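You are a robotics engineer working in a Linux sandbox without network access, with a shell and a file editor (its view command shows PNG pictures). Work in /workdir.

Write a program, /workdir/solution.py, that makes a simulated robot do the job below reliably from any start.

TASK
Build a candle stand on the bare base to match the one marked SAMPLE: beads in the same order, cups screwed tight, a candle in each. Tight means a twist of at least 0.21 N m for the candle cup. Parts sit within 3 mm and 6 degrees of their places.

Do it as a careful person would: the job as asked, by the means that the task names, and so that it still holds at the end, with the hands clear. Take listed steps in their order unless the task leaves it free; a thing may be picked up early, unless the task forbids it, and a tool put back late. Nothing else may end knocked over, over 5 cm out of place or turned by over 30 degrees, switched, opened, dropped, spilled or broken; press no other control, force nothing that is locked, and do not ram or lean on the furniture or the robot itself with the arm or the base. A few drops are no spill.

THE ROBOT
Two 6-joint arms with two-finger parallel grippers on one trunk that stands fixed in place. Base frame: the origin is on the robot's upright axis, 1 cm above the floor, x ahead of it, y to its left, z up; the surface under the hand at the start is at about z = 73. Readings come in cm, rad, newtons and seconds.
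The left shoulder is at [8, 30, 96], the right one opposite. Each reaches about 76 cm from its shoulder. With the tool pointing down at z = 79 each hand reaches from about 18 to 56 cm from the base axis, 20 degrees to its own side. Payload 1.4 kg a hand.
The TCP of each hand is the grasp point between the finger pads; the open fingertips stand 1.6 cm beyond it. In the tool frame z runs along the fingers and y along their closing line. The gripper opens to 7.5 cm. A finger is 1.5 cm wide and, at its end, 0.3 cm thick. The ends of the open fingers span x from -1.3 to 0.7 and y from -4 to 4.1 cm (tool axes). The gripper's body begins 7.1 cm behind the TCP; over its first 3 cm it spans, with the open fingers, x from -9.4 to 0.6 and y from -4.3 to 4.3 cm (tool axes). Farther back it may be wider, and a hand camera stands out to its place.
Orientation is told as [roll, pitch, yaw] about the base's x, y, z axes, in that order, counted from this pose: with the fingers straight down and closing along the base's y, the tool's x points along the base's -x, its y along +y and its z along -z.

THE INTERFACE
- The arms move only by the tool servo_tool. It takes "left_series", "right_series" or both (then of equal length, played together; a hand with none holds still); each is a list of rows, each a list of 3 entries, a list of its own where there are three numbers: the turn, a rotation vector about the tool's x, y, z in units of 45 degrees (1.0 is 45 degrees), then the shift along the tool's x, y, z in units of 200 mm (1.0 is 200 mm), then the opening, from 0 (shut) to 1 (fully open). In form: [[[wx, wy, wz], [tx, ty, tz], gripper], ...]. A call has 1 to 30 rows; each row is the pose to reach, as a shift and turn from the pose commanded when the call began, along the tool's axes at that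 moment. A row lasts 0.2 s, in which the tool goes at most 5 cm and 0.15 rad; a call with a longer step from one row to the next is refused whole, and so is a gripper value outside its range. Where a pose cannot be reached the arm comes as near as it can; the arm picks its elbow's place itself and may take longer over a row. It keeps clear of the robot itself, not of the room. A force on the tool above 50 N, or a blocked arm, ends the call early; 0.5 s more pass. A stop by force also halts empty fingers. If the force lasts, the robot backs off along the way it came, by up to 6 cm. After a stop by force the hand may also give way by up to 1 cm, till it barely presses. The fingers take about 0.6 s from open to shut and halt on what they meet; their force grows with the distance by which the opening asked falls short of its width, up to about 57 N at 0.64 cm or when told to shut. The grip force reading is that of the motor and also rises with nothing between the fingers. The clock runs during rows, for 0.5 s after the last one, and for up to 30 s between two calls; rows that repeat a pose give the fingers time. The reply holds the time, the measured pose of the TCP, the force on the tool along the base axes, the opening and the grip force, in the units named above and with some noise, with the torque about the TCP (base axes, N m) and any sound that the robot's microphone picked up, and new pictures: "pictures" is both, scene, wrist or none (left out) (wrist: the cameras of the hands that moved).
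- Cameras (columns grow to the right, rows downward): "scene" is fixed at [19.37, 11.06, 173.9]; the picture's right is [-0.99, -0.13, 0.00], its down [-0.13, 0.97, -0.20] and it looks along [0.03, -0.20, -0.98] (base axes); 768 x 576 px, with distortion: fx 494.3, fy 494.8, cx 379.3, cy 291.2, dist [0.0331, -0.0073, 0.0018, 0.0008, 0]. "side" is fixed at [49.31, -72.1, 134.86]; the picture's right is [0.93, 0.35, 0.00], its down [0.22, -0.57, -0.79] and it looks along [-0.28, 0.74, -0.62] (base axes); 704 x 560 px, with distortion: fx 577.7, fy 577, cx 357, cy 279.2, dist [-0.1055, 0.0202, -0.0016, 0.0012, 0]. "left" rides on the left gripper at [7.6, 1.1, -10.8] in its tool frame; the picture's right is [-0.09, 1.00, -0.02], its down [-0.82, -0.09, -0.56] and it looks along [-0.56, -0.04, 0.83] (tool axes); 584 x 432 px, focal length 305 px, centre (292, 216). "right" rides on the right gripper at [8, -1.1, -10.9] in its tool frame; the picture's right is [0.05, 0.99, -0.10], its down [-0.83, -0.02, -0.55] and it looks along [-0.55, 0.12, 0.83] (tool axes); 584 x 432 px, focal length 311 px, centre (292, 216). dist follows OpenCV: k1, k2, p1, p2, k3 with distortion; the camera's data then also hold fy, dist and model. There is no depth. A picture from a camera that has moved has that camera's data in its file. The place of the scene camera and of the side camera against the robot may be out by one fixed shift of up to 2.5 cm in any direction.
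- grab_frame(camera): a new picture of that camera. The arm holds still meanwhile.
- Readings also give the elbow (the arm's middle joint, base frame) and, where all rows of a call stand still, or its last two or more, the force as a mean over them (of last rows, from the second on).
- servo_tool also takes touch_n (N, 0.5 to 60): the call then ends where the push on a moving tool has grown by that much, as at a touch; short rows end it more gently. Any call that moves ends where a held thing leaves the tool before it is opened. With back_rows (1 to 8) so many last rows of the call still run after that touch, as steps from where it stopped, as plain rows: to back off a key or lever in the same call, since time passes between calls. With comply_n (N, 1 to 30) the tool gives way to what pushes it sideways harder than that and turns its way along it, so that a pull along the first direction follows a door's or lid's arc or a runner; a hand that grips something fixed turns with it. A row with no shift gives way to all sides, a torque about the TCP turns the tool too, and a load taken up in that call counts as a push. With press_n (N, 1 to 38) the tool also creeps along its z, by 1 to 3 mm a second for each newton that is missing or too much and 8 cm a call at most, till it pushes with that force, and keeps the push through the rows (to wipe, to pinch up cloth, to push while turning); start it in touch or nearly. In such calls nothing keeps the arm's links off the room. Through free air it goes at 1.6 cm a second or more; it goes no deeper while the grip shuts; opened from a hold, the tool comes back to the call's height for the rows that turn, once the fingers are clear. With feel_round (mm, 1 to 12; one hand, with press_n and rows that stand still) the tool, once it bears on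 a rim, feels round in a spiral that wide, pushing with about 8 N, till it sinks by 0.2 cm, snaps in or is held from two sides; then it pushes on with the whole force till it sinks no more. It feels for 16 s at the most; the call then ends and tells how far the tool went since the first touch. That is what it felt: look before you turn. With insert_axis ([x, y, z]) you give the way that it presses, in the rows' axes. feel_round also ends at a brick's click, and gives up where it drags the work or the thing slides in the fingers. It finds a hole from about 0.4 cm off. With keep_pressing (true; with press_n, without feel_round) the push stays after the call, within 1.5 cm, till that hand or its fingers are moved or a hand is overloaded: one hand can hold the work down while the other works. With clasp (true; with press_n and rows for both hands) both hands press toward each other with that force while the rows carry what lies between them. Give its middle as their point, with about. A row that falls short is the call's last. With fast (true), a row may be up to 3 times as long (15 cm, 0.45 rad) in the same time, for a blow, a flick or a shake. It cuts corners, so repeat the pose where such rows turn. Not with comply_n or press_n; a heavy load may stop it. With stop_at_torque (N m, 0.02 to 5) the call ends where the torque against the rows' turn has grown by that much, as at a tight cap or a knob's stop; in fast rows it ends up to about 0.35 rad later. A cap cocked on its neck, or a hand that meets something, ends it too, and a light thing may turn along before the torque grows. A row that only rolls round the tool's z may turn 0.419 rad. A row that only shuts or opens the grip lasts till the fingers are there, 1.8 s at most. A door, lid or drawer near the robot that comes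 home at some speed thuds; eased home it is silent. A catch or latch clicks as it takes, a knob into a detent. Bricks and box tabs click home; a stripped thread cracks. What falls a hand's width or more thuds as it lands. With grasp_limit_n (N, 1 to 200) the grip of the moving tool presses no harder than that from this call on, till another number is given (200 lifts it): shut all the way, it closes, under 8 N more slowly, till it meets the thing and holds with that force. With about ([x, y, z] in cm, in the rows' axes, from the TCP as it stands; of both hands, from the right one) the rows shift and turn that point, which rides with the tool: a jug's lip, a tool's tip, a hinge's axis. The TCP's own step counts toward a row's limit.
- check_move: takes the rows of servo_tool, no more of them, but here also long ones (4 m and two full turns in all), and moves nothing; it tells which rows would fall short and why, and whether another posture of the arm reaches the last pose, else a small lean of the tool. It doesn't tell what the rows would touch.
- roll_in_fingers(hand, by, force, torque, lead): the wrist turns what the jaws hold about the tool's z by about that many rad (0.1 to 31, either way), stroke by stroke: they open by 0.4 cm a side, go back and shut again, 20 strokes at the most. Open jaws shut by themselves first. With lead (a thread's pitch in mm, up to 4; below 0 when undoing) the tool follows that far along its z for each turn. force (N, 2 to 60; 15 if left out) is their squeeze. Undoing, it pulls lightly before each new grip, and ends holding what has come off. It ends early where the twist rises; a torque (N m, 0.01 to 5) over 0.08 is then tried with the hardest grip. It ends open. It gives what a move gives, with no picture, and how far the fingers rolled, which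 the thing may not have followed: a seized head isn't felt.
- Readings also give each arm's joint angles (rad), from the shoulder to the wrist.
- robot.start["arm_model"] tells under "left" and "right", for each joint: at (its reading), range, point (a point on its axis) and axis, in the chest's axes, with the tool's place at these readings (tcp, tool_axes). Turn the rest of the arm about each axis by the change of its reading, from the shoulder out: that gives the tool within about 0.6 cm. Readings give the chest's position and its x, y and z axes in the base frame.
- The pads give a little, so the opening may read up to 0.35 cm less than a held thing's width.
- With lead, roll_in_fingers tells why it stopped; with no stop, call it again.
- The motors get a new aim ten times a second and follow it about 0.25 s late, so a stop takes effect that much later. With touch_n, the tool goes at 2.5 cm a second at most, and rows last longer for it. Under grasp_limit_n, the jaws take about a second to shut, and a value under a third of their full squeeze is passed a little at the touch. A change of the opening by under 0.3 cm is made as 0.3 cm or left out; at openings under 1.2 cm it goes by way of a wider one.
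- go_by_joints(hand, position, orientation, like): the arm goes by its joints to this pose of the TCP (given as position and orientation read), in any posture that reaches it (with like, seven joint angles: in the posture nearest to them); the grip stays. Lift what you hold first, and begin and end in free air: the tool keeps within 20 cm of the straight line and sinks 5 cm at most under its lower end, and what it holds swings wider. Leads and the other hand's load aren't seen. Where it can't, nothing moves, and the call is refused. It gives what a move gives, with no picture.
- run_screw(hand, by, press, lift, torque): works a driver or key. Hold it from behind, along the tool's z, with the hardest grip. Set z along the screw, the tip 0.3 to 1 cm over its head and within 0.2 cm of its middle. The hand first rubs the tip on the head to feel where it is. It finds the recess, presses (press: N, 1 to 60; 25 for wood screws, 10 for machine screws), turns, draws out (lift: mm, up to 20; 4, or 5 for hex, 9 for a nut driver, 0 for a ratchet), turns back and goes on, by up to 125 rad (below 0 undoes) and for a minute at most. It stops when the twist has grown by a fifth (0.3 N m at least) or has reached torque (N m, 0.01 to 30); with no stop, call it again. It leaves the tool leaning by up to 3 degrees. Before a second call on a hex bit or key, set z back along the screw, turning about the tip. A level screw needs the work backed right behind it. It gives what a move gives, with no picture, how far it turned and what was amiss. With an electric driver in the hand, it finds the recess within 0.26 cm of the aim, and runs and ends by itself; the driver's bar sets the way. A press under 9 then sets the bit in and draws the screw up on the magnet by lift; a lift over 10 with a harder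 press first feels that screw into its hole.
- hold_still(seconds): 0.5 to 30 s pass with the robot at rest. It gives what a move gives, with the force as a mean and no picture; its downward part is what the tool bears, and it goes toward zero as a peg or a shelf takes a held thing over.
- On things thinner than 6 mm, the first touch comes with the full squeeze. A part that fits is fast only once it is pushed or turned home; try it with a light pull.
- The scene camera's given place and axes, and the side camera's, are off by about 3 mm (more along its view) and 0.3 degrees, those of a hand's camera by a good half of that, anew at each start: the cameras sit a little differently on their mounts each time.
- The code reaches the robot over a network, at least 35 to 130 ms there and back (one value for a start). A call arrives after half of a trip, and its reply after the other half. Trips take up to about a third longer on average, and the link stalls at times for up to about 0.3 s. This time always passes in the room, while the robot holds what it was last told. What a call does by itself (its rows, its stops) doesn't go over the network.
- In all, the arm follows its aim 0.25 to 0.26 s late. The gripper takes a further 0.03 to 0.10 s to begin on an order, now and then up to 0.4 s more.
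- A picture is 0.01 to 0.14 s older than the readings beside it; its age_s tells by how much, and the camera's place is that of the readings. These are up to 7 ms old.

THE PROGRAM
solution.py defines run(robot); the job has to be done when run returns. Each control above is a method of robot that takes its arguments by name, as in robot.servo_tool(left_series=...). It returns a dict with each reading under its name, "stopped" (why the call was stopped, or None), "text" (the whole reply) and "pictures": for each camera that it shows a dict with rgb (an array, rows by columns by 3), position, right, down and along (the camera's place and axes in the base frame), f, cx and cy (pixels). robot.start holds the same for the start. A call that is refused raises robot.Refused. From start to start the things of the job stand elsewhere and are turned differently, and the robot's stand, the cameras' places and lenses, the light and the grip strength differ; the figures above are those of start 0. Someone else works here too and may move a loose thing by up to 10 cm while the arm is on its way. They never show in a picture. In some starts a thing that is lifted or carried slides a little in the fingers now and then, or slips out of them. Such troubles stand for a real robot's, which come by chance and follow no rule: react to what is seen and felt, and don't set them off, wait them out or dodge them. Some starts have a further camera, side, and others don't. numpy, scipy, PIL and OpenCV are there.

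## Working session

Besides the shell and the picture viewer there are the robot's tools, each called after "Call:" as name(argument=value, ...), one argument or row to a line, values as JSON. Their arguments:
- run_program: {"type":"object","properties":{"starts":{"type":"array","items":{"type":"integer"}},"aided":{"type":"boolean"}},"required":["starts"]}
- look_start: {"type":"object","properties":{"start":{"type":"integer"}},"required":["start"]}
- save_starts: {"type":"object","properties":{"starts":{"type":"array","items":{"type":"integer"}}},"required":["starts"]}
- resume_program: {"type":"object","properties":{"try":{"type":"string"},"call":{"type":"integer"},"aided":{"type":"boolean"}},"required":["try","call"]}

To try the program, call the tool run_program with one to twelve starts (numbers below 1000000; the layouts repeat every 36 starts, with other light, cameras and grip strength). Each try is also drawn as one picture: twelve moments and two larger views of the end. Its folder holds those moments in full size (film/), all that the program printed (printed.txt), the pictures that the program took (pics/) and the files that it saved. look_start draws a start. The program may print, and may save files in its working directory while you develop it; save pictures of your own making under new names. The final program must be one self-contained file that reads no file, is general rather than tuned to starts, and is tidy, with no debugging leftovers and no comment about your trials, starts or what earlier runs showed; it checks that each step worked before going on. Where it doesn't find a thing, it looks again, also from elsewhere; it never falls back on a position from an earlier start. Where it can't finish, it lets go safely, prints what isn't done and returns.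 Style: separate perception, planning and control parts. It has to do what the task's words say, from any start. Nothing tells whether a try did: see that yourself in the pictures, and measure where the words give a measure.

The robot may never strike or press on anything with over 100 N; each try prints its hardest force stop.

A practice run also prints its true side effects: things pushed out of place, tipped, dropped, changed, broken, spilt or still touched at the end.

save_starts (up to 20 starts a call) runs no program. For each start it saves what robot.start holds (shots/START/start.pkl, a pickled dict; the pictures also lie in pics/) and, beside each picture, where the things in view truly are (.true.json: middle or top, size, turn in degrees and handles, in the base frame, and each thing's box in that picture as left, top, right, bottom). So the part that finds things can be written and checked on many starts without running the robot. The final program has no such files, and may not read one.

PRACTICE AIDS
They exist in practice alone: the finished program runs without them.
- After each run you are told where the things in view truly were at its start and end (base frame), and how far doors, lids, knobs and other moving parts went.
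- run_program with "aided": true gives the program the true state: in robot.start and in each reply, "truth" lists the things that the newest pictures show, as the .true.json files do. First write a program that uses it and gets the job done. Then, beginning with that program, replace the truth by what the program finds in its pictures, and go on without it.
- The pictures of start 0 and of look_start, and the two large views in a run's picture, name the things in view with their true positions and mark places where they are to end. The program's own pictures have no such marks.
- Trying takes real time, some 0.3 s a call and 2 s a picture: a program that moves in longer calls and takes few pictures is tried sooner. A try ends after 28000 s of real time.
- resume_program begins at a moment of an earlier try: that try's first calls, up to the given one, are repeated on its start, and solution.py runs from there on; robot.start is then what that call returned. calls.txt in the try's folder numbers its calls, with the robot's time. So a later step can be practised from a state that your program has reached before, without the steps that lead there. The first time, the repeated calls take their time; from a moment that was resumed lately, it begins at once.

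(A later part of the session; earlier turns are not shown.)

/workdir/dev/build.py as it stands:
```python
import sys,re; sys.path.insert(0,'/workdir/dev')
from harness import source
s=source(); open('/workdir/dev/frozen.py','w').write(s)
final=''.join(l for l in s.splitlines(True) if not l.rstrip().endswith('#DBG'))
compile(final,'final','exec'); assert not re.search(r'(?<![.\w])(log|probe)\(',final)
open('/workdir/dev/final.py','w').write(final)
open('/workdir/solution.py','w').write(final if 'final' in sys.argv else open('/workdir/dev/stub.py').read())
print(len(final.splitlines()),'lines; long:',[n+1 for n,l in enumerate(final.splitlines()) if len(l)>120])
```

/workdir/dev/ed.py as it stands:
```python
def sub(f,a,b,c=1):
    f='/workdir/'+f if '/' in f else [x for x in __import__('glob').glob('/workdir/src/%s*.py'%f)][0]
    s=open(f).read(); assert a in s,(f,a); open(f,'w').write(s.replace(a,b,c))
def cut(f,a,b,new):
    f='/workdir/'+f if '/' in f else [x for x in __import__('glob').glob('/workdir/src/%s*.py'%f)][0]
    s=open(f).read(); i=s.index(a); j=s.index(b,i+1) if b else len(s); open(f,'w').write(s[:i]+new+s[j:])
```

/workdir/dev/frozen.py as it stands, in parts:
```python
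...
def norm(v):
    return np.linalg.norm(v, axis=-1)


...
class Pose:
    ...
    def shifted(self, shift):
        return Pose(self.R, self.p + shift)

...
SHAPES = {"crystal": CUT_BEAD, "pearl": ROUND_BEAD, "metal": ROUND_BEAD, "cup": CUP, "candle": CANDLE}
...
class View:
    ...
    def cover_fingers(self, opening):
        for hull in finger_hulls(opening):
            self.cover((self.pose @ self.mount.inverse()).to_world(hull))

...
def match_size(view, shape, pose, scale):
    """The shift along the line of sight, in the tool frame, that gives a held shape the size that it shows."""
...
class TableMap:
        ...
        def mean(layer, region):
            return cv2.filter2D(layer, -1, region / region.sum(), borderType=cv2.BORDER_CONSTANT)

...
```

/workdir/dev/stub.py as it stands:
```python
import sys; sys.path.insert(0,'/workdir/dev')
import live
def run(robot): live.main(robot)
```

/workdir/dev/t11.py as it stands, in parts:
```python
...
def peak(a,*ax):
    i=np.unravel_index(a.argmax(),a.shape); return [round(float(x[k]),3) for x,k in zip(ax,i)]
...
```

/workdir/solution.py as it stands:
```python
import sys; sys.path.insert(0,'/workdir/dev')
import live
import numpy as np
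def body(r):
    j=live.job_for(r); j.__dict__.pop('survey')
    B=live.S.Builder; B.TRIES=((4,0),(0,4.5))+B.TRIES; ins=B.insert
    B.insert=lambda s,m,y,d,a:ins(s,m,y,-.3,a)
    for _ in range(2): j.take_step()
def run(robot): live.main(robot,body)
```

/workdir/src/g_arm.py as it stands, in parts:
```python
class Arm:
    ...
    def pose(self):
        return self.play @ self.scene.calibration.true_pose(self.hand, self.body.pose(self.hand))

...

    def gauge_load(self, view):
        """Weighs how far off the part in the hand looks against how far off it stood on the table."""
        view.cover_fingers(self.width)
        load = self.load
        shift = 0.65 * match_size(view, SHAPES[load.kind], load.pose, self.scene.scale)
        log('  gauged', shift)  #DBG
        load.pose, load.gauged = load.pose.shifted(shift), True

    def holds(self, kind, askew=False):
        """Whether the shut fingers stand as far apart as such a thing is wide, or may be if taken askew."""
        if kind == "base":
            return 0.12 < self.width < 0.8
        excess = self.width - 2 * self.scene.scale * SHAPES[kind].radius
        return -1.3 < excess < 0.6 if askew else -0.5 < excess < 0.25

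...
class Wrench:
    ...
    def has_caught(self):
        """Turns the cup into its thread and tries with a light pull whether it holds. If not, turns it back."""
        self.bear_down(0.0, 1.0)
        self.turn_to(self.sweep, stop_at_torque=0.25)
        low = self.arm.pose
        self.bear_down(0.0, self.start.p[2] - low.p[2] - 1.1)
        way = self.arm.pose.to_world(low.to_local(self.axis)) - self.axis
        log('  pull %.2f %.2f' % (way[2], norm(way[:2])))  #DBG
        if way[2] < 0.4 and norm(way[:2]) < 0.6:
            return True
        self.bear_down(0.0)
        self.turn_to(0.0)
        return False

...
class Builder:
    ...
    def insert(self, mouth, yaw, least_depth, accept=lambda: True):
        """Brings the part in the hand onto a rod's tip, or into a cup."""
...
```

```bash
cd /workdir && python3 - <<'EOF'
import sys; sys.path.insert(0,'dev')
from ed import *
cut('g_','    def gauge_load(self, view):','    def holds(self','''    def gauge_load(self, view):
        """Corrects the distance of the part in the hand by its size in the view; slight gaps count less."""
        view.cover_fingers(self.width)
        load = self.load
        shift = match_size(view, SHAPES[load.kind], load.pose, self.scene.scale)
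        log('  gauged', shift)  #DBG
        load.pose, load.gauged = load.pose.shifted(min(0.5 + norm(shift), 1.0) * shift), True

''')
sub('g_','norm(way[:2]) < 0.6:','norm(way[:2]) < 0.55:')
EOF
python3 dev/build.py; df -h /workdir | tail -1
```

```text
2391 lines; long: []
/dev/vda        252G   20G   62G  25% /
```

Call:
run_program(
  starts=[236,239,241,242,243,244,246,247,248,249,250,251],
  aided=true,
)

```text
start 236: the program ran to its end; ended at 1365 s after 727 calls; force stops 0; side effects: none; picture: runs/040_start236/film.png
truly, at the start (base frame, cm): bare stand base middle [54.7, -10.0, 79.3], turned -113.0 degrees; crystal bead middle [62.1, -24.6, 74.9], turned 131.0 degrees; pearl bead middle [47.1, 8.3, 74.9], turned 61.0 degrees; wax candle middle [50.7, -29.9, 77.2], turned -23.0 degrees; metal bead middle [57.0, 11.6, 74.9], turned 172.0 degrees; pearl bead middle [59.9, -34.8, 74.9], turned -54.0 degrees; crystal bead middle [34.3, 3.7, 74.9], turned -132.0 degrees; metal bead middle [51.9, 22.8, 74.9], turned -76.0 degrees; wax candle middle [41.4, -18.8, 77.2], turned 40.0 degrees; crystal bead middle [40.8, 18.9, 74.9], turned -177.0 degrees; pearl bead middle [41.0, 1.5, 74.9], turned -33.0 degrees; wax candle middle [41.7, -6.2, 77.2], turned -79.0 degrees; candle cup middle [32.5, 19.2, 75.2], turned -23.0 degrees; candle cup middle [50.8, 2.3, 75.2], turned 15.0 degrees; candle cup middle [44.4, -26.2, 75.2], turned -78.0 degrees; earring box middle [39.6, 43.8, 74.7], turned -19.0 degrees
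truly, at the end (base frame, cm): bare stand base middle [43.0, 29.7, 79.3], turned -171.0 degrees; crystal bead middle [43.0, 29.6, 80.9], turned -168.0 degrees; pearl bead middle [51.4, 31.0, 78.8], turned 91.0 degrees; wax candle middle [43.1, 29.7, 88.6], turned 65.0 degrees; metal bead middle [43.1, 29.7, 83.0], turned -64.0 degrees; pearl bead middle [43.1, 29.6, 78.8], turned 152.0 degrees; crystal bead middle [51.4, 31.0, 76.7], turned -87.0 degrees; metal bead middle [43.1, 29.7, 76.7], turned -28.0 degrees; wax candle middle [51.4, 31.0, 84.3], turned 113.0 degrees; crystal bead middle [34.8, 28.4, 76.7], turned 138.0 degrees; pearl bead middle [34.7, 28.4, 78.8], turned -102.0 degrees; wax candle middle [34.7, 28.4, 84.3], turned 24.0 degrees; candle cup middle [34.7, 28.4, 81.1], turned -6.0 degrees; candle cup middle [51.4, 31.0, 81.1], turned 137.0 degrees; candle cup middle [43.0, 29.7, 85.4], turned -81.0 degrees; earring box middle [39.6, 43.8, 74.7], turned -19.0 degrees
truly, parts that move: pink mailer right front ear turns from 90 (shut) to 0 (open) degrees: -0 at the start, -0 to -0 on the way, -0 at the end
Done: the stand matches the sample.

start 239: the program ran to its end; ended at 2133 s after 1220 calls; force stops 0; side effects: none; picture: runs/040_start239/film.png
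truly, at the start (base frame, cm): bare stand base middle [52.5, 1.1, 79.4], turned -88.0 degrees; crystal bead middle [39.8, 21.2, 75.2], turned -2.0 degrees; pearl bead middle [35.2, 37.6, 75.2], turned 120.0 degrees; wax candle middle [36.3, -6.8, 77.3], turned -107.0 degrees; metal bead middle [42.5, 30.1, 75.2], turned 61.0 degrees; pearl bead middle [33.8, 42.7, 75.2], turned 147.0 degrees; crystal bead middle [58.8, 26.5, 75.2], turned -44.0 degrees; metal bead middle [65.9, -9.2, 75.2], turned -18.0 degrees; wax candle middle [38.9, -23.4, 77.3], turned -152.0 degrees; crystal bead middle [35.0, 26.2, 75.2], turned 9.0 degrees; pearl bead middle [49.9, -14.1, 75.2], turned -105.0 degrees; wax candle middle [62.4, -19.7, 77.3], turned 140.0 degrees; candle cup middle [66.2, 2.8, 75.4], turned 176.0 degrees; candle cup middle [31.5, 10.6, 75.4], turned 46.0 degrees; candle cup middle [44.0, 17.1, 75.4], turned -28.0 degrees; earring box middle [32.4, 56.3, 75.0], turned -47.0 degrees
truly, at the end (base frame, cm): bare stand base middle [54.4, 14.8, 79.4], turned -8.0 degrees; crystal bead middle [46.3, 15.8, 76.8], turned 141.0 degrees; pearl bead middle [62.5, 13.6, 78.9], turned -120.0 degrees; wax candle middle [36.3, -6.8, 77.3], turned -107.0 degrees; metal bead middle [54.4, 14.8, 76.8], turned 163.0 degrees; pearl bead middle [46.4, 15.8, 78.9], turned -126.0 degrees; crystal bead middle [54.4, 14.7, 80.9], turned 141.0 degrees; metal bead middle [54.4, 14.8, 83.0], turned 134.0 degrees; wax candle middle [38.9, -23.4, 77.3], turned -152.0 degrees; crystal bead middle [62.6, 13.5, 76.8], turned 92.0 degrees; pearl bead middle [54.4, 14.8, 78.9], turned -26.0 degrees; wax candle middle [62.4, -19.7, 77.3], turned 140.0 degrees; candle cup middle [54.4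, 14.8, 85.5], turned -91.0 degrees; candle cup middle [62.6, 13.6, 81.2], turned 35.0 degrees; candle cup middle [46.3, 15.9, 81.2], turned 158.0 degrees; earring box middle [32.4, 56.3, 75.0], turned -47.0 degrees
Looking again: the base turns along before the cup is tight.
Looking again: the base is not where it was.
Looking again: there is no room to turn the cup.
Looking again: there is no room to turn the cup.
Looking again: there is no room to turn the cup.
Looking again: there is no room to turn the cup.
Looking again: there is no room to turn the cup.
Looking again: there is no room to turn the cup.
Not done: tighten (rod 2), candle (rod 1), candle (rod 3), candle (rod 2).

start 241: the program ran to its end; ended at 1307 s after 731 calls; force stops 0; side effects: none; picture: runs/040_start241/film.png
truly, at the start (base frame, cm): bare stand base middle [42.1, -8.8, 79.8], turned -21.0 degrees; crystal bead middle [39.5, 14.8, 75.3], turned -82.0 degrees; pearl bead middle [37.8, 20.5, 75.3], turned -78.0 degrees; wax candle middle [33.0, 5.9, 77.6], turned 35.0 degrees; metal bead middle [54.6, 23.6, 75.3], turned 109.0 degrees; pearl bead middle [37.8, -26.6, 75.3], turned 2.0 degrees; crystal bead middle [43.0, 4.2, 75.3], turned -82.0 degrees; metal bead middle [25.1, -2.8, 75.3], turned -10.0 degrees; wax candle middle [21.3, -21.8, 77.6], turned 104.0 degrees; crystal bead middle [46.0, -2.1, 75.3], turned 137.0 degrees; pearl bead middle [61.1, 16.7, 75.3], turned 137.0 degrees; wax candle middle [38.3, -35.2, 77.6], turned 166.0 degrees; candle cup middle [47.5, 10.5, 75.6], turned 73.0 degrees; candle cup middle [29.9, 16.1, 75.6], turned 7.0 degrees; candle cup middle [31.4, -23.9, 75.6], turned -164.0 degrees; earring box middle [45.7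, 46.5, 75.1], turned -52.0 degrees
truly, at the end (base frame, cm): bare stand base middle [40.8, -10.4, 79.8], turned -31.0 degrees; crystal bead middle [40.8, -10.5, 81.4], turned -40.0 degrees; pearl bead middle [33.4, -6.1, 79.2], turned -21.0 degrees; wax candle middle [33.5, -6.1, 84.9], turned 23.0 degrees; metal bead middle [40.8, -10.4, 83.5], turned 92.0 degrees; pearl bead middle [48.2, -14.9, 79.2], turned 16.0 degrees; crystal bead middle [33.4, -6.2, 77.1], turned -30.0 degrees; metal bead middle [40.8, -10.4, 77.1], turned -66.0 degrees; wax candle middle [40.9, -10.4, 89.1], turned 104.0 degrees; crystal bead middle [48.3, -14.9, 77.1], turned 130.0 degrees; pearl bead middle [40.9, -10.4, 79.2], turned 5.0 degrees; wax candle middle [48.3, -14.8, 84.9], turned -165.0 degrees; candle cup middle [40.8, -10.4, 85.9], turned 36.0 degrees; candle cup middle [33.4, -6.1, 81.6], turned 151.0 degrees; candle cup middle [48.2, -14.8, 81.6], turned 110.0 degrees; earring box middle [45.7, 46.5, 75.1], turned -52.0 degrees
Done: the stand matches the sample.

start 242: the program ran to its end; ended at 1489 s after 834 calls; force stops 0; side effects: none; picture: runs/040_start242/film.png
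truly, at the start (base frame, cm): bare stand base middle [43.3, 16.4, 79.6], turned -89.0 degrees; crystal bead middle [54.5, 44.8, 75.1], turned -164.0 degrees; pearl bead middle [28.9, 11.0, 75.1], turned -45.0 degrees; wax candle middle [57.3, -8.7, 77.4], turned 146.0 degrees; metal bead middle [48.7, 37.6, 75.1], turned 30.0 degrees; pearl bead middle [50.1, -1.3, 75.1], turned -75.0 degrees; crystal bead middle [27.2, 33.1, 75.1], turned -142.0 degrees; metal bead middle [35.9, 23.1, 75.1], turned 92.0 degrees; wax candle middle [52.1, -8.0, 77.4], turned -121.0 degrees; crystal bead middle [39.1, -8.6, 75.1], turned 95.0 degrees; pearl bead middle [54.9, 16.9, 75.1], turned 179.0 degrees; wax candle middle [44.9, -8.6, 77.4], turned -174.0 degrees; candle cup middle [32.6, 15.5, 75.3], turned -149.0 degrees; candle cup middle [56.9, 9.9, 75.3], turned -76.0 degrees; candle cup middle [33.7, 34.4, 75.3], turned -106.0 degrees; earring box middle [34.2, 60.3, 74.8], turned -124.0 degrees
truly, at the end (base frame, cm): bare stand base middle [43.4, 16.5, 79.6], turned -89.0 degrees; crystal bead middle [43.3, 25.3, 76.9], turned 162.0 degrees; pearl bead middle [43.7, 7.8, 79.0], turned 9.0 degrees; wax candle middle [43.4, 16.5, 89.1], turned -123.0 degrees; metal bead middle [43.5, 16.5, 83.4], turned -1.0 degrees; pearl bead middle [43.5, 16.4, 79.0], turned -180.0 degrees; crystal bead middle [43.7, 7.8, 76.9], turned 148.0 degrees; metal bead middle [43.4, 16.4, 76.9], turned 57.0 degrees; wax candle middle [43.3, 25.2, 84.8], turned 140.0 degrees; crystal bead middle [43.5, 16.5, 81.2], turned -160.0 degrees; pearl bead middle [43.3, 25.2, 79.0], turned -114.0 degrees; wax candle middle [43.6, 7.8, 84.8], turned -178.0 degrees; candle cup middle [43.3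, 25.2, 81.5], turned 106.0 degrees; candle cup middle [43.4, 16.5, 85.8], turned 107.0 degrees; candle cup middle [43.6, 7.8, 81.5], turned 32.0 degrees; earring box middle [34.2, 60.3, 74.8], turned -124.0 degrees
Looking again: the crystal is not where it was.
Looking again: the left arm stopped: it fell short.
Done: the stand matches the sample.

start 243: the program ran to its end; ended at 1177 s after 684 calls; force stops 0; side effects: none; picture: runs/040_start243/film.png
truly, at the start (base frame, cm): bare stand base middle [40.2, 10.8, 78.7], turned -70.0 degrees; crystal bead middle [26.7, 39.9, 74.5], turned 162.0 degrees; pearl bead middle [52.2, 18.1, 74.5], turned -163.0 degrees; wax candle middle [34.2, -22.1, 76.6], turned -159.0 degrees; metal bead middle [49.4, 37.3, 74.5], turned -105.0 degrees; pearl bead middle [30.6, 23.9, 74.5], turned -128.0 degrees; crystal bead middle [25.9, 22.4, 74.5], turned 76.0 degrees; metal bead middle [25.1, 10.0, 74.5], turned 93.0 degrees; wax candle middle [51.2, 11.0, 76.6], turned 163.0 degrees; crystal bead middle [27.1, 3.0, 74.5], turned 33.0 degrees; pearl bead middle [57.7, 22.1, 74.5], turned 90.0 degrees; wax candle middle [60.3, -11.1, 76.6], turned 179.0 degrees; candle cup middle [39.8, -12.4, 74.7], turned -107.0 degrees; candle cup middle [58.1, 9.7, 74.7], turned 53.0 degrees; candle cup middle [34.3, 6.4, 74.7], turned 128.0 degrees
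truly, at the end (base frame, cm): bare stand base middle [40.0, 11.0, 78.7], turned -69.0 degrees; crystal bead middle [37.0, 18.6, 76.1], turned 133.0 degrees; pearl bead middle [37.1, 18.6, 78.2], turned -168.0 degrees; wax candle middle [37.0, 18.6, 83.5], turned -98.0 degrees; metal bead middle [40.1, 11.0, 82.2], turned -83.0 degrees; pearl bead middle [43.0, 3.4, 78.2], turned 167.0 degrees; crystal bead middle [43.1, 3.4, 76.1], turned -14.0 degrees; metal bead middle [40.0, 10.9, 76.1], turned 126.0 degrees; wax candle middle [43.0, 3.3, 83.5], turned 180.0 degrees; crystal bead middle [40.1, 11.0, 80.2], turned 55.0 degrees; pearl bead middle [40.0, 11.0, 78.2], turned -19.0 degrees; wax candle middle [40.0, 11.0, 87.6], turned -140.0 degrees; candle cup middle [37.0, 18.6, 80.4], turned -5.0 degrees; candle cup middle [40.0, 11.0, 84.5], turned -176.0 degrees; candle cup middle [43.0, 3.3, 80.4], turned 41.0 degrees; pink mailer right inner wall middle [22.9, 69.4, 73.6], turned to 0.0 degrees (shut 90.0, open 0.0)
truly, parts that move: pink mailer right inner wall turns from 90 (shut) to 0 (open) degrees: 0 at the start, 0 to 0 on the way, 0 at the end
Done: the stand matches the sample.

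start 244: the program ran to its end; ended at 1387 s after 807 calls; force stops 0; side effects: none; picture: runs/040_start244/film.png
truly, at the start (base frame, cm): bare stand base middle [42.7, -6.7, 79.4], turned -93.0 degrees; crystal bead middle [59.7, 1.0, 75.1], turned 92.0 degrees; pearl bead middle [33.9, 18.0, 75.1], turned -175.0 degrees; wax candle middle [65.2, -22.1, 77.3], turned 156.0 degrees; metal bead middle [29.0, 3.5, 75.1], turned -19.0 degrees; pearl bead middle [50.1, 4.2, 75.1], turned 2.0 degrees; crystal bead middle [34.5, -1.2, 75.1], turned 145.0 degrees; metal bead middle [53.6, 14.9, 75.1], turned 131.0 degrees; wax candle middle [58.7, -14.3, 77.3], turned 130.0 degrees; crystal bead middle [34.7, 23.9, 75.1], turned -105.0 degrees; pearl bead middle [52.2, -5.0, 75.1], turned 31.0 degrees; wax candle middle [47.6, -25.1, 77.3], turned -150.0 degrees; candle cup middle [31.4, -21.1, 75.3], turned 47.0 degrees; candle cup middle [43.4, 9.6, 75.3], turned 16.0 degrees; candle cup middle [23.2, -25.9, 75.3], turned -178.0 degrees
truly, at the end (base frame, cm): bare stand base middle [40.9, -13.9, 79.4], turned -103.0 degrees; crystal bead middle [42.8, -5.8, 76.8], turned 83.0 degrees; pearl bead middle [42.8, -5.8, 78.9], turned 120.0 degrees; wax candle middle [40.9, -13.9, 88.6], turned -172.0 degrees; metal bead middle [40.9, -14.0, 76.8], turned -50.0 degrees; pearl bead middle [40.8, -14.0, 78.9], turned 96.0 degrees; crystal bead middle [39.0, -22.1, 76.8], turned 84.0 degrees; metal bead middle [40.9, -14.0, 83.0], turned -172.0 degrees; wax candle middle [42.8, -5.8, 84.4], turned -16.0 degrees; crystal bead middle [40.9, -14.0, 81.0], turned 172.0 degrees; pearl bead middle [39.1, -22.2, 78.9], turned -89.0 degrees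; wax candle middle [39.0, -22.1, 84.4], turned -143.0 degrees; candle cup middle [42.7, -5.8, 81.2], turned -154.0 degrees; candle cup middle [40.9, -13.9, 85.4], turned -78.0 degrees; candle cup middle [39.0, -22.1, 81.2], turned 155.0 degrees; earring box middle [39.7, 48.5, 74.8], turned -38.0 degrees
Looking again: a crystal is not where it was.
Done: the stand matches the sample.

start 246: the program ran to its end; ended at 1380 s after 767 calls; force stops 0; side effects: none; picture: runs/040_start246/film.png
truly, at the start (base frame, cm): bare stand base middle [42.0, -13.6, 79.7], turned -172.0 degrees; crystal bead middle [43.6, 12.5, 75.4], turned -66.0 degrees; pearl bead middle [61.9, 2.3, 75.4], turned 74.0 degrees; wax candle middle [32.7, -27.8, 77.5], turned -111.0 degrees; metal bead middle [25.6, -23.5, 75.4], turned 85.0 degrees; pearl bead middle [41.1, -30.3, 75.4], turned 143.0 degrees; crystal bead middle [59.8, 13.9, 75.4], turned 106.0 degrees; metal bead middle [48.5, 6.1, 75.4], turned -22.0 degrees; wax candle middle [47.4, -41.9, 77.5], turned -16.0 degrees; crystal bead middle [44.3, -4.9, 75.4], turned 50.0 degrees; pearl bead middle [42.5, 6.4, 75.4], turned 75.0 degrees; wax candle middle [26.9, -35.3, 77.5], turned 140.0 degrees; candle cup middle [47.7, -25.6, 75.6], turned 175.0 degrees; candle cup middle [23.3, -41.9, 75.6], turned -71.0 degrees; candle cup middle [34.6, 1.6, 75.6], turned -68.0 degrees; earring box middle [45.7, 36.2, 77.2], turned 73.0 degrees
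truly, at the end (base frame, cm): bare stand base middle [39.5, -15.0, 79.7], turned 104.0 degrees; crystal bead middle [41.4, -23.1, 77.1], turned -176.0 degrees; pearl bead middle [39.4, -15.0, 79.1], turned -50.0 degrees; wax candle middle [41.4, -23.1, 84.6], turned -105.0 degrees; metal bead middle [39.4, -15.0, 77.1], turned -29.0 degrees; pearl bead middle [37.6, -6.9, 79.1], turned 146.0 degrees; crystal bead middle [39.4, -15.0, 81.2], turned -25.0 degrees; wax candle middle [39.5, -15.0, 88.7], turned 25.0 degrees; crystal bead middle [37.6, -6.9, 77.1], turned 20.0 degrees; pearl bead middle [41.4, -23.1, 79.1], turned 51.0 degrees; wax candle middle [37.6, -7.0, 84.6], turned -169.0 degrees; candle cup middle [37.5, -6.9, 81.4], turned 154.0 degrees; candle cup middle [39.5, -15.0, 85.6], turned -128.0 degrees; candle cup middle [41.4, -23.0, 81.4], turned -128.0 degrees; earring box middle [45.7, 36.2, 77.2], turned 73.0 degrees; pink mailer right front ear middle [39.9, 58.6, 74.5], turned to -0.0 degrees (shut 90.0, open 0.0)
truly, parts that move: pink mailer right front ear turns from 90 (shut) to 0 (open) degrees: -0 at the start, -0 to -0 on the way, -0 at the end; pink mailer right inner wall turns from 90 (shut) to 0 (open) degrees: 0 at the start, 0 to 0 on the way, 0 at the end
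Looking again: no cup was found.
Done: the stand matches the sample.

start 247: the program ran to its end; ended at 1408 s after 807 calls; force stops 0; side effects: none; picture: runs/040_start247/film.png
truly, at the start (base frame, cm): bare stand base middle [39.8, 0.9, 79.9], turned 97.0 degrees; crystal bead middle [31.0, 42.5, 75.5], turned -64.0 degrees; pearl bead middle [30.3, -5.8, 75.5], turned 64.0 degrees; wax candle middle [25.9, -13.7, 77.7], turned 37.0 degrees; metal bead middle [20.9, 32.5, 75.5], turned -73.0 degrees; pearl bead middle [24.1, 13.0, 75.5], turned 120.0 degrees; crystal bead middle [30.5, 21.6, 75.5], turned 9.0 degrees; metal bead middle [46.1, 31.1, 75.5], turned 45.0 degrees; wax candle middle [24.0, 1.0, 77.7], turned 41.0 degrees; crystal bead middle [52.2, 11.9, 75.5], turned -11.0 degrees; pearl bead middle [24.1, 38.9, 75.5], turned -19.0 degrees; wax candle middle [56.2, -19.7, 77.7], turned -176.0 degrees; candle cup middle [38.3, 23.4, 75.7], turned 174.0 degrees; candle cup middle [44.0, 26.8, 75.7], turned 108.0 degrees; candle cup middle [54.3, -2.6, 75.7], turned 91.0 degrees; sample candle stand middle [66.5, 21.8, 83.5], turned -56.0 degrees
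truly, at the end (base frame, cm): bare stand base middle [41.2, 7.3, 79.9], turned 67.0 degrees; crystal bead middle [44.7, 15.2, 77.2], turned -111.0 degrees; pearl bead middle [41.2, 7.2, 79.4], turned 87.0 degrees; wax candle middle [44.6, 15.2, 85.0], turned 112.0 degrees; metal bead middle [41.3, 7.3, 83.7], turned -130.0 degrees; pearl bead middle [38.0, -0.6, 79.4], turned 165.0 degrees; crystal bead middle [38.0, -0.6, 77.2], turned -16.0 degrees; metal bead middle [41.3, 7.3, 77.2], turned -19.0 degrees; wax candle middle [37.9, -0.6, 85.0], turned 71.0 degrees; crystal bead middle [41.3, 7.3, 81.5], turned 39.0 degrees; pearl bead middle [44.7, 15.2, 79.4], turned -52.0 degrees; wax candle middle [41.3, 7.3, 89.3], turned -178.0 degrees; candle cup middle [37.9, -0.6, 81.8], turned -36.0 degrees; candle cup middle [44.6, 15.2, 81.8], turned -35.0 degrees; candle cup middle [41.2, 7.3, 86.0], turned 43.0 degrees; earring box middle [28.5, 60.0, 76.7], turned -122.0 degrees
Looking again: a pearl is not where it was.
Done: the stand matches the sample.

start 248: the program ran to its end; ended at 1595 s after 909 calls; force stops 0; side effects: none; picture: runs/040_start248/film.png
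truly, at the start (base frame, cm): bare stand base middle [34.3, 3.9, 79.1], turned -158.0 degrees; crystal bead middle [35.8, 18.8, 74.9], turned 7.0 degrees; pearl bead middle [42.3, 22.4, 74.9], turned 43.0 degrees; wax candle middle [33.5, -7.0, 77.0], turned -56.0 degrees; metal bead middle [51.6, -4.5, 74.9], turned 148.0 degrees; pearl bead middle [47.5, 10.8, 74.9], turned 93.0 degrees; crystal bead middle [51.7, 28.4, 74.9], turned 90.0 degrees; metal bead middle [55.9, -1.5, 74.9], turned 113.0 degrees; wax candle middle [49.4, -16.2, 77.0], turned -141.0 degrees; crystal bead middle [50.6, 22.4, 74.9], turned -48.0 degrees; pearl bead middle [25.5, 33.3, 74.9], turned 158.0 degrees; wax candle middle [40.4, -16.0, 77.0], turned -85.0 degrees; candle cup middle [27.3, -16.7, 75.1], turned -40.0 degrees; candle cup middle [29.0, 18.3, 75.1], turned 177.0 degrees; candle cup middle [26.4, 11.4, 75.1], turned 17.0 degrees; earring box middle [27.4, 54.8, 74.7], turned -63.0 degrees
truly, at the end (base frame, cm): bare stand base middle [36.2, 5.0, 79.1], turned -158.0 degrees; crystal bead middle [28.7, 1.9, 76.6], turned -27.0 degrees; pearl bead middle [43.8, 8.1, 78.6], turned 22.0 degrees; wax candle middle [28.7, 1.9, 84.0], turned -54.0 degrees; metal bead middle [36.3, 5.0, 76.6], turned 110.0 degrees; pearl bead middle [36.2, 5.0, 78.6], turned 60.0 degrees; crystal bead middle [36.3, 5.0, 80.7], turned 62.0 degrees; metal bead middle [36.2, 5.1, 82.7], turned 111.0 degrees; wax candle middle [36.3, 5.0, 88.1], turned -118.0 degrees; crystal bead middle [43.8, 8.1, 76.6], turned -71.0 degrees; pearl bead middle [28.6, 1.9, 78.6], turned 47.0 degrees; wax candle middle [43.9, 8.1, 84.0], turned -57.0 degrees; candle cup middle [36.2, 5.0, 85.0], turned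 -14.0 degrees; candle cup middle [28.6, 1.9, 80.9], turned 142.0 degrees; candle cup middle [43.8, 8.1, 80.9], turned 29.0 degrees; earring box middle [27.4, 54.8, 74.7], turned -63.0 degrees
Done: the stand matches the sample.

start 249: the program ran to its end; ended at 1329 s after 748 calls; force stops 0; side effects: none; picture: runs/040_start249/film.png
truly, at the start (base frame, cm): bare stand base middle [48.5, 7.8, 78.8], turned -81.0 degrees; crystal bead middle [29.7, 27.3, 74.4], turned 52.0 degrees; pearl bead middle [35.2, 27.4, 74.4], turned 75.0 degrees; wax candle middle [57.1, -11.4, 76.6], turned -179.0 degrees; metal bead middle [41.4, 29.0, 74.4], turned 127.0 degrees; pearl bead middle [48.2, 24.2, 74.4], turned 102.0 degrees; crystal bead middle [34.6, 7.6, 74.4], turned 118.0 degrees; metal bead middle [55.4, 26.6, 74.4], turned -159.0 degrees; wax candle middle [40.9, -10.6, 76.6], turned 57.0 degrees; crystal bead middle [50.3, -22.2, 74.4], turned -52.0 degrees; pearl bead middle [20.2, 30.0, 74.4], turned -10.0 degrees; wax candle middle [65.5, -5.5, 76.6], turned -69.0 degrees; candle cup middle [32.1, 21.7, 74.6], turned 89.0 degrees; candle cup middle [51.4, -14.1, 74.6], turned -98.0 degrees; candle cup middle [39.7, 21.0, 74.6], turned 167.0 degrees; earring box middle [13.2, 48.1, 74.1], turned -105.0 degrees
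truly, at the end (base frame, cm): bare stand base middle [40.3, 8.3, 78.8], turned -141.0 degrees; crystal bead middle [33.8, 2.9, 76.1], turned 44.0 degrees; pearl bead middle [33.8, 2.9, 78.3], turned 34.0 degrees; wax candle middle [46.8, 13.7, 83.8], turned 173.0 degrees; metal bead middle [40.3, 8.2, 76.1], turned 99.0 degrees; pearl bead middle [46.9, 13.7, 78.2], turned 88.0 degrees; crystal bead middle [46.9, 13.7, 76.1], turned 76.0 degrees; metal bead middle [40.4, 8.2, 82.5], turned 129.0 degrees; wax candle middle [33.8, 2.9, 83.8], turned 167.0 degrees; crystal bead middle [40.3, 8.2, 80.4], turned 82.0 degrees; pearl bead middle [40.2, 8.3, 78.3], turned 34.0 degrees; wax candle middle [40.3, 8.3, 88.1], turned -104.0 degrees; candle cup middle [33.8, 2.9, 80.6], turned 179.0 degrees; candle cup middle [40.3, 8.3, 84.8], turned -11.0 degrees; candle cup middle [46.9, 13.7, 80.6], turned -55.0 degrees; earring box middle [13.2, 48.1, 74.1], turned -105.0 degrees
Done: the stand matches the sample.

start 250: the program ran to its end; ended at 1522 s after 877 calls; force stops 0; side effects: none; picture: runs/040_start250/film.png
truly, at the start (base frame, cm): bare stand base middle [40.8, 4.7, 79.9], turned 64.0 degrees; crystal bead middle [32.7, -11.7, 75.6], turned 133.0 degrees; pearl bead middle [23.6, -25.0, 75.6], turned -22.0 degrees; wax candle middle [40.5, -21.2, 77.8], turned 13.0 degrees; metal bead middle [38.6, 35.2, 75.6], turned 111.0 degrees; pearl bead middle [62.1, 23.1, 75.6], turned 108.0 degrees; crystal bead middle [27.9, 6.7, 75.6], turned 74.0 degrees; metal bead middle [43.9, 27.6, 75.6], turned 174.0 degrees; wax candle middle [27.4, -16.6, 77.8], turned -108.0 degrees; crystal bead middle [29.0, 25.5, 75.6], turned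 163.0 degrees; pearl bead middle [53.2, 7.5, 75.6], turned -41.0 degrees; wax candle middle [31.6, -26.1, 77.8], turned 171.0 degrees; candle cup middle [22.0, -8.0, 75.9], turned -31.0 degrees; candle cup middle [29.5, 17.7, 75.9], turned -73.0 degrees; candle cup middle [25.9, 40.3, 75.9], turned 77.0 degrees
truly, at the end (base frame, cm): bare stand base middle [46.2, -1.6, 79.9], turned -24.0 degrees; crystal bead middle [46.1, -1.5, 81.5], turned 8.0 degrees; pearl bead middle [46.2, -1.6, 79.4], turned 53.0 degrees; wax candle middle [40.5, -21.2, 77.8], turned 13.0 degrees; metal bead middle [46.2, -1.6, 77.3], turned -22.0 degrees; pearl bead middle [53.7, -5.0, 79.4], turned -33.0 degrees; crystal bead middle [53.8, -5.0, 77.3], turned 9.0 degrees; metal bead middle [46.1, -1.5, 83.5], turned 52.0 degrees; wax candle middle [27.4, -16.6, 77.8], turned -108.0 degrees; crystal bead middle [38.6, 1.7, 77.3], turned 39.0 degrees; pearl bead middle [38.6, 1.8, 79.4], turned -77.0 degrees; wax candle middle [31.6, -26.1, 77.8], turned 171.0 degrees; candle cup middle [22.0, -8.0, 75.9], turned -31.0 degrees; candle cup middle [40.2, 22.5, 75.9], turned -58.0 degrees; candle cup middle [38.6, 1.8, 81.7], turned -156.0 degrees; earring box middle [36.8, 56.2, 75.4], turned -115.0 degrees
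truly, parts that move: pink mailer right inner wall turns from 90 (shut) to 0 (open) degrees: 0 at the start, 0 to 0 on the way, 0 at the end
Looking again: the base turns along before the cup is tight.
Looking again: there is no room to turn the cup.
Looking again: there is no room to turn the cup.
Looking again: there is no room to turn the cup.
Looking again: there is no room to turn the cup.
Looking again: there is no room to turn the cup.
Not done: cup (rod 3), tighten (rod 3), cup (rod 2), tighten (rod 2), candle (rod 1), candle (rod 3), candle (rod 2).

start 251: the program ran to its end; ended at 1473 s after 829 calls; force stops 0; side effects: none; picture: runs/040_start251/film.png
truly, at the start (base frame, cm): bare stand base middle [52.5, 10.0, 80.6], turned -92.0 degrees; crystal bead middle [62.0, 6.1, 76.1], turned 63.0 degrees; pearl bead middle [41.2, -15.4, 76.1], turned -2.0 degrees; wax candle middle [59.7, -6.5, 78.3], turned -14.0 degrees; metal bead middle [49.7, -6.9, 76.1], turned 128.0 degrees; pearl bead middle [37.8, -0.7, 76.1], turned -129.0 degrees; crystal bead middle [54.2, 38.0, 76.1], turned -139.0 degrees; metal bead middle [33.9, -13.1, 76.1], turned -128.0 degrees; wax candle middle [65.3, -3.6, 78.3], turned 174.0 degrees; crystal bead middle [45.1, 8.9, 76.1], turned 33.0 degrees; pearl bead middle [43.1, 37.4, 76.1], turned 107.0 degrees; wax candle middle [63.7, -18.0, 78.3], turned 138.0 degrees; candle cup middle [33.4, -23.4, 76.3], turned 22.0 degrees; candle cup middle [64.9, 27.6, 76.3], turned 68.0 degrees; candle cup middle [45.2, 21.4, 76.3], turned 122.0 degrees
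truly, at the end (base frame, cm): bare stand base middle [37.7, 16.9, 80.6], turned -93.0 degrees; crystal bead middle [37.7, 17.0, 82.2], turned 19.0 degrees; pearl bead middle [37.7, 16.9, 80.0], turned 39.0 degrees; wax candle middle [37.3, 8.3, 85.7], turned 12.0 degrees; metal bead middle [37.7, 17.0, 84.3], turned 103.0 degrees; pearl bead middle [38.2, 25.6, 80.0], turned -84.0 degrees; crystal bead middle [38.2, 25.6, 77.9], turned -142.0 degrees; metal bead middle [37.7, 17.0, 77.9], turned -19.0 degrees; wax candle middle [38.2, 25.6, 85.7], turned 137.0 degrees; crystal bead middle [37.3, 8.3, 77.9], turned 27.0 degrees; pearl bead middle [37.3, 8.3, 80.0], turned 61.0 degrees; wax candle middle [37.7, 17.0, 90.0], turned 172.0 degrees; candle cup middle [37.7, 16.9, 86.8], turned -30.0 degrees; candle cup middle [38.2, 25.6, 82.4], turned -38.0 degrees; candle cup middle [37.2, 8.3, 82.4], turned 18.0 degrees; earring box middle [50.1, 55.8, 75.9], turned -69.0 degrees
Looking again: a pearl is not where it was.
Done: the stand matches the sample.
```

```bash
cd /workdir && for r in 250 239; do echo == $r; grep " cup #\|twist\|SETBACK\|pull\|SURVEY\|^ADD . cup" runs/040_start$r/out.txt | sed 's/   cup //; s/ d 0.0//; s/, / /g' | cut -c1-110 | head -$([ $r = 250 ] && echo 62 || echo 0); done; grep "twist\|SETBACK\|^ADD . cup" runs/040_start239/out.txt runs/040_start246/out.txt runs/040_start241/out.txt | cut -c14-
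```

```text
== 250
SURVEY #66 14 ca0.75 ca0.75 ca0.69 pe0.60 pe0.59 cu0.55 me0.55 cr0.54 pe0.54 cu0.53 cr0.52 cr0.52 me0.50 cu0.4
ADD 0 cup left [24.64 40.61] t 489
#326 turn 150 d 1.0 dz -0.08 [2.8 -1.8 6.4] 0.11 T 82.0 -130.0 0 [41.1 4.9] 64.0 0
  pull 0.18 0.31
#337 press 0 dz -0.41 [3.6 -4.1 17.9] -0.13 T 82.0 -131.0 0 [41.0 5.0] 64.0 0
#338 turn 200 dz -0.44 [-0.5 -1.3 18.5] 0.2 T 81.9 30.0 0 [41.1 5.4] 63.0 0
#346 press 0 dz -0.44 [0.3 -2.5 18.7] 0.0 T 81.9 29.0 0 [41.2 5.3] 64.0 0
#347 turn 200 dz -0.49 [-1.6 -1.4 20.2] 0.18 T 81.9 -170.0 0 [41.1 5.8] 63.0 0
#355 press 0 dz -0.44 [1.5 -3.0 19.5] -0.08 T 81.9 -171.0 0 [41.1 5.8] 63.0 0
#356 turn 200 dz -0.49 [-3.7 2.2 19.8] 0.16 T 81.8 -10.0 0 [41.4 6.1] 62.0 0
#363 press 0 dz -0.38 [-4.0 3.0 16.4] -0.04 T 81.8 -12.0 0 [41.4 6.1] 62.0 0
#364 turn 200 dz -0.45 [-1.8 -0.7 18.7] 0.16 T 81.8 150.0 1 [41.5 6.5] 62.0 0
#371 press 0 dz -0.40 [0.9 -2.3 17.6] 0.01 T 81.7 149.0 0 [41.6 6.5] 62.0 0
#372 turn 200 dz -0.47 [2.4 -2.8 18.3] 0.21 T 81.7 -50.0 0 [41.7 6.8] 61.0 0
#380 press 0 dz -0.47 [2.8 -4.0 20.0] -0.13 T 81.7 -51.0 0 [41.7 6.8] 61.0 0
#381 stop 7 dz 0.01 [6.0 -5.3 3.8] -0.14 T 81.7 -58.0 0 [41.6 6.9] 64.0 0
#383 press 7 dz -0.95 [5.4 -3.6 27.9] -0.15 T 81.7 -58.0 0 [41.3 7.2] 64.0 0
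#384 turn 11 dz -1.20 [-1.3 -0.8 26.4] 0.28 T 81.7 -59.0 0 [41.3 7.2] 64.0 0
#385 turn 14 dz -1.21 [-3.7 -0.4 25.9] 0.27 T 81.7 -62.0 0 [41.4 7.2] 63.0 0
#386 turn 18 dz -1.18 [-2.0 0.8 26.4] 0.3 T 81.7 -66.0 0 [41.8 7.0] 60.0 0
#387 turn 21 dz -1.21 [-3.5 2.1 27.0] 0.3 T 81.7 -69.0 0 [42.3 6.9] 57.0 0
#388 turn 25 dz -0.94 [0.5 -1.4 27.7] 0.27 T 81.7 -73.0 0 [42.8 6.6] 54.0 0
#389 turn 28 dz -1.14 [-3.9 1.1 27.6] 0.43 T 81.7 -76.0 0 [43.0 6.5] 52.0 0
#390 turn 32 dz -1.10 [-1.8 0.5 26.9] 0.31 T 81.7 -79.0 0 [43.5 6.3] 49.0 0
  twist 0.20 friction 0.17
#398 press 0 dz -0.40 [1.6 -3.2 19.2] -0.1 T 81.7 -80.0 0 [43.3 6.4] 48.0 0
#399 stop 1 dz -0.01 [6.4 -4.8 3.0] -0.13 T 81.7 -81.0 0 [43.6 6.3] 47.0 0
#401 press 1 dz -1.01 [3.9 -4.5 27.7] -0.1 T 81.7 -81.0 0 [43.5 6.3] 47.0 0
#402 turn 5 dz -1.20 [-0.2 -2.1 27.4] 0.3 T 81.7 -82.0 0 [43.6 6.3] 46.0 0
#403 turn 8 dz -1.16 [1.3 -2.9 27.4] 0.33 T 81.7 -85.0 0 [44.0 6.0] 43.0 0
#404 turn 12 dz -1.12 [1.1 -1.0 26.8] 0.17 T 81.7 -89.0 0 [44.4 5.7] 40.0 0
#405 turn 15 dz -1.17 [-0.6 -0.9 26.3] 0.35 T 81.7 -92.0 0 [44.7 5.4] 36.0 0
#406 turn 19 dz -1.13 [0.1 -0.5 27.2] 0.31 T 81.7 -95.0 0 [44.9 5.1] 33.0 0
#407 turn 22 dz -1.14 [-1.8 0.3 26.4] 0.33 T 81.7 -99.0 0 [45.2 4.8] 30.0 0
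#408 turn 26 dz -1.06 [-1.1 0.2 28.1] 0.36 T 81.7 -102.0 0 [45.5 4.5] 27.0 0
  twist 0.18 friction 0.17
SETBACK the base turns along before the cup is tight
SURVEY #478 5 ca0.75 ca0.74 ca0.73 cu0.51 cu0.44 cpcc/mpcmcc/cpcc tb 74.76 sc 0.983
#484 press 0 dz -0.39 [2.0 -3.8 17.1] -0.05 T 81.7 -103.0 0 [45.4 4.5] 27.0 0
#485 stop 2 dz 0.04 [6.4 -4.6 3.0] -0.11 T 81.7 -104.0 0 [45.6 4.3] 25.0 0
#488 press 2 dz -1.21 [0.7 -3.5 29.9] 0.04 T 81.7 -104.0 0 [45.4 4.5] 25.0 0
#489 turn 5 dz -1.22 [-6.3 0.4 28.8] 0.47 T 81.7 -106.0 0 [45.6 4.3] 24.0 0
#490 turn 9 dz -1.21 [-1.6 1.0 29.2] 0.33 T 81.7 -109.0 0 [45.9 3.9] 21.0 0
#491 turn 12 dz -1.20 [-1.7 0.7 29.2] 0.32 T 81.7 -112.0 0 [46.1 3.5] 18.0 0
#492 turn 16 dz -1.20 [-2.1 -1.0 29.5] 0.35 T 81.7 -116.0 0 [46.3 3.1] 14.0 0
#493 turn 19 dz -1.19 [-2.2 0.6 29.6] 0.37 T 81.7 -119.0 0 [46.4 2.7] 11.0 0
#494 turn 23 dz -1.20 [0.2 -1.4 28.5] 0.33 T 81.7 -123.0 0 [46.5 2.3] 8.0 0
#495 turn 26 dz -1.21 [-2.6 0.8 28.3] 0.44 T 81.7 -126.0 0 [46.6 1.9] 5.0 0
  twist 0.23 friction 0.17
#503 press 0 dz -0.40 [-0.2 -1.5 17.0] 0.05 T 81.7 -126.0 0 [46.5 2.0] 5.0 0
#504 stop 9 dz -0.01 [6.8 -5.0 2.8] -0.16 T 81.7 -135.0 0 [46.8 0.7] -4.0 0
#507 press 9 dz -1.23 [4.8 -6.0 30.4] -0.14 T 81.7 -135.0 0 [46.6 0.8] -4.0 0
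#508 turn 12 dz -1.26 [-6.1 1.2 28.6] 0.47 T 81.7 -136.0 0 [46.6 0.7] -5.0 0
#509 turn 16 dz -1.25 [-1.6 -0.8 28.9] 0.34 T 81.7 -139.0 0 [46.6 0.4] -8.0 0
#510 turn 19 dz -1.26 [-3.4 1.2 29.6] 0.41 T 81.7 -143.0 0 [46.5 0.0] -11.0 0
#511 turn 23 dz -1.25 [-1.7 0.0 31.2] 0.49 T 81.7 -146.0 0 [46.5 -0.4] -14.0 0
#512 turn 26 dz -1.24 [-2.4 -0.4 28.9] 0.35 T 81.7 -149.0 0 [46.4 -0.8] -17.0 0
#513 turn 30 dz -1.24 [-1.4 -0.4 30.2] 0.37 T 81.7 -153.0 0 [46.3 -1.2] -21.0 0
#514 turn 33 dz -1.25 [-1.2 -0.3 29.6] 0.37 T 81.7 -156.0 0 [46.2 -1.6] -24.0 0
  twist 0.28 friction 0.17
ADD 2 cup left [28.49 18.05] t 894
SETBACK there is no room to turn the cup
== 239
t239/out.txt:ADD 0 cup left [30.15 10.57] t 590
t239/out.txt:  twist 0.29 friction 0.17
t239/out.txt:ADD 2 cup left [42.53 17.07] t 874
t239/out.txt:  twist 0.03 friction 0.16
t239/out.txt:  twist 0.23 friction 0.15
t239/out.txt:  twist 0.18 friction 0.15
t239/out.txt:SETBACK the base turns along before the cup is tight
t239/out.txt:  twist 0.17 friction 0.15
t239/out.txt:  twist 0.11 friction 0.15
t239/out.txt:  twist 0.31 friction 0.15
t239/out.txt:SETBACK the base is not where it was
t239/out.txt:ADD 1 cup left [43.79  6.24] t 1473
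t239/out.txt:SETBACK there is no room to turn the cup
t239/out.txt:ADD 1 cup left [41.6  25.18] t 1615
t239/out.txt:SETBACK there is no room to turn the cup
t239/out.txt:SETBACK there is no room to turn the cup
t239/out.txt:SETBACK there is no room to turn the cup
t239/out.txt:SETBACK there is no room to turn the cup
t239/out.txt:SETBACK there is no room to turn the cup
t246/out.txt:ADD 0 cup right [ 47.34 -25.61] t 543
t246/out.txt:  twist 0.28 friction 0.11
t246/out.txt:ADD 2 cup right [34.4   1.63] t 733
t246/out.txt:  twist 0.32 friction 0.11
t246/out.txt:SETBACK no cup was found
t246/out.txt:ADD 1 cup right [ 22.88 -41.87] t 1021
t246/out.txt:  twist 0.07 friction 0.11
t246/out.txt:  twist 0.36 friction 0.11
t241/out.txt:ADD 0 cup right [ 30.6  -23.95] t 573
t241/out.txt:  twist 0.35 friction 0.08
t241/out.txt:ADD 2 cup right [29.35 15.98] t 756
t241/out.txt:  twist 0.38 friction 0.07
t241/out.txt:ADD 1 cup right [37.96  1.33] t 985
t241/out.txt:  twist 0.35 friction 0.07
```

```bash
cd /workdir && cat > dev/slips.py <<'EOF'
import glob,re,sys,numpy as np
rows=[]
for f in sorted(sum([glob.glob('runs/%s/out.txt'%p) for p in sys.argv[1:]],[])):
    catch=[];idle=[];slip={0:[],1:[]};peak=[];prev=None;rod=0
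    for l in open(f):
        if m:=re.match(r'ADD (\d) cup',l): rod=int(m.group(1))%2
        m=re.match(r'\s+cup #\d+ (\w+) (\S+) d (\S+) dz \S+ \[(.*?)\] (\S+) T \S+ (\S+) \d+ \[.*?\] (\S+)',l)
        if not m: continue
        what,ang,d,F,tw,cy,by=m.groups(); ang,tw,by,cy=float(ang),float(tw),float(by),float(cy); F=float(F.split(',')[2])
        if what=='turn':
            if d=='1.0': catch.append(tw)
            elif prev and ang-prev[0]>20: idle.append(tw)
            elif prev and (prev[1]-by+180)%360-180>=2: slip[rod].append(tw)
            else: peak.append(tw)
        prev=ang,by
    if idle: rows.append((np.mean(slip[0]+slip[1] or [9])-np.median(idle),f[5:-8],'catch %.2f idle %.2f'%(np.mean(catch or [0]),np.median(idle)),*['slip%d %.2f n%d'%(k,np.mean(v),len(v)) for k,v in slip.items() if v]))
rows.sort(); print(len(rows))
for r in rows:
    if r[0]<5: print('%.2f'%r[0],*r[1:])
EOF
python3 dev/slips.py '02*' '03*' '04*'
```

```text
58
0.16 040_start250 catch 0.11 idle 0.18 slip0 0.34 n23
0.18 040_start239 catch 0.10 idle 0.15 slip0 0.33 n22
0.23 020_start77 catch 0.07 idle 0.07 slip0 0.30 n9
0.24 021_start154 catch 0.07 idle 0.07 slip0 0.31 n7
0.24 026_start19 catch 0.05 idle 0.10 slip0 0.34 n14
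0.26 040_start246 catch 0.08 idle 0.11 slip0 0.37 n9
0.30 033_start240 catch 0.08 idle 0.05 slip0 0.35 n6
0.32 028_start32 catch 0.09 idle 0.10 slip0 0.42 n4
0.34 030_start68 catch 0.05 idle 0.09 slip0 0.43 n3
0.35 024_start4 catch 0.06 idle 0.06 slip0 0.41 n1
```

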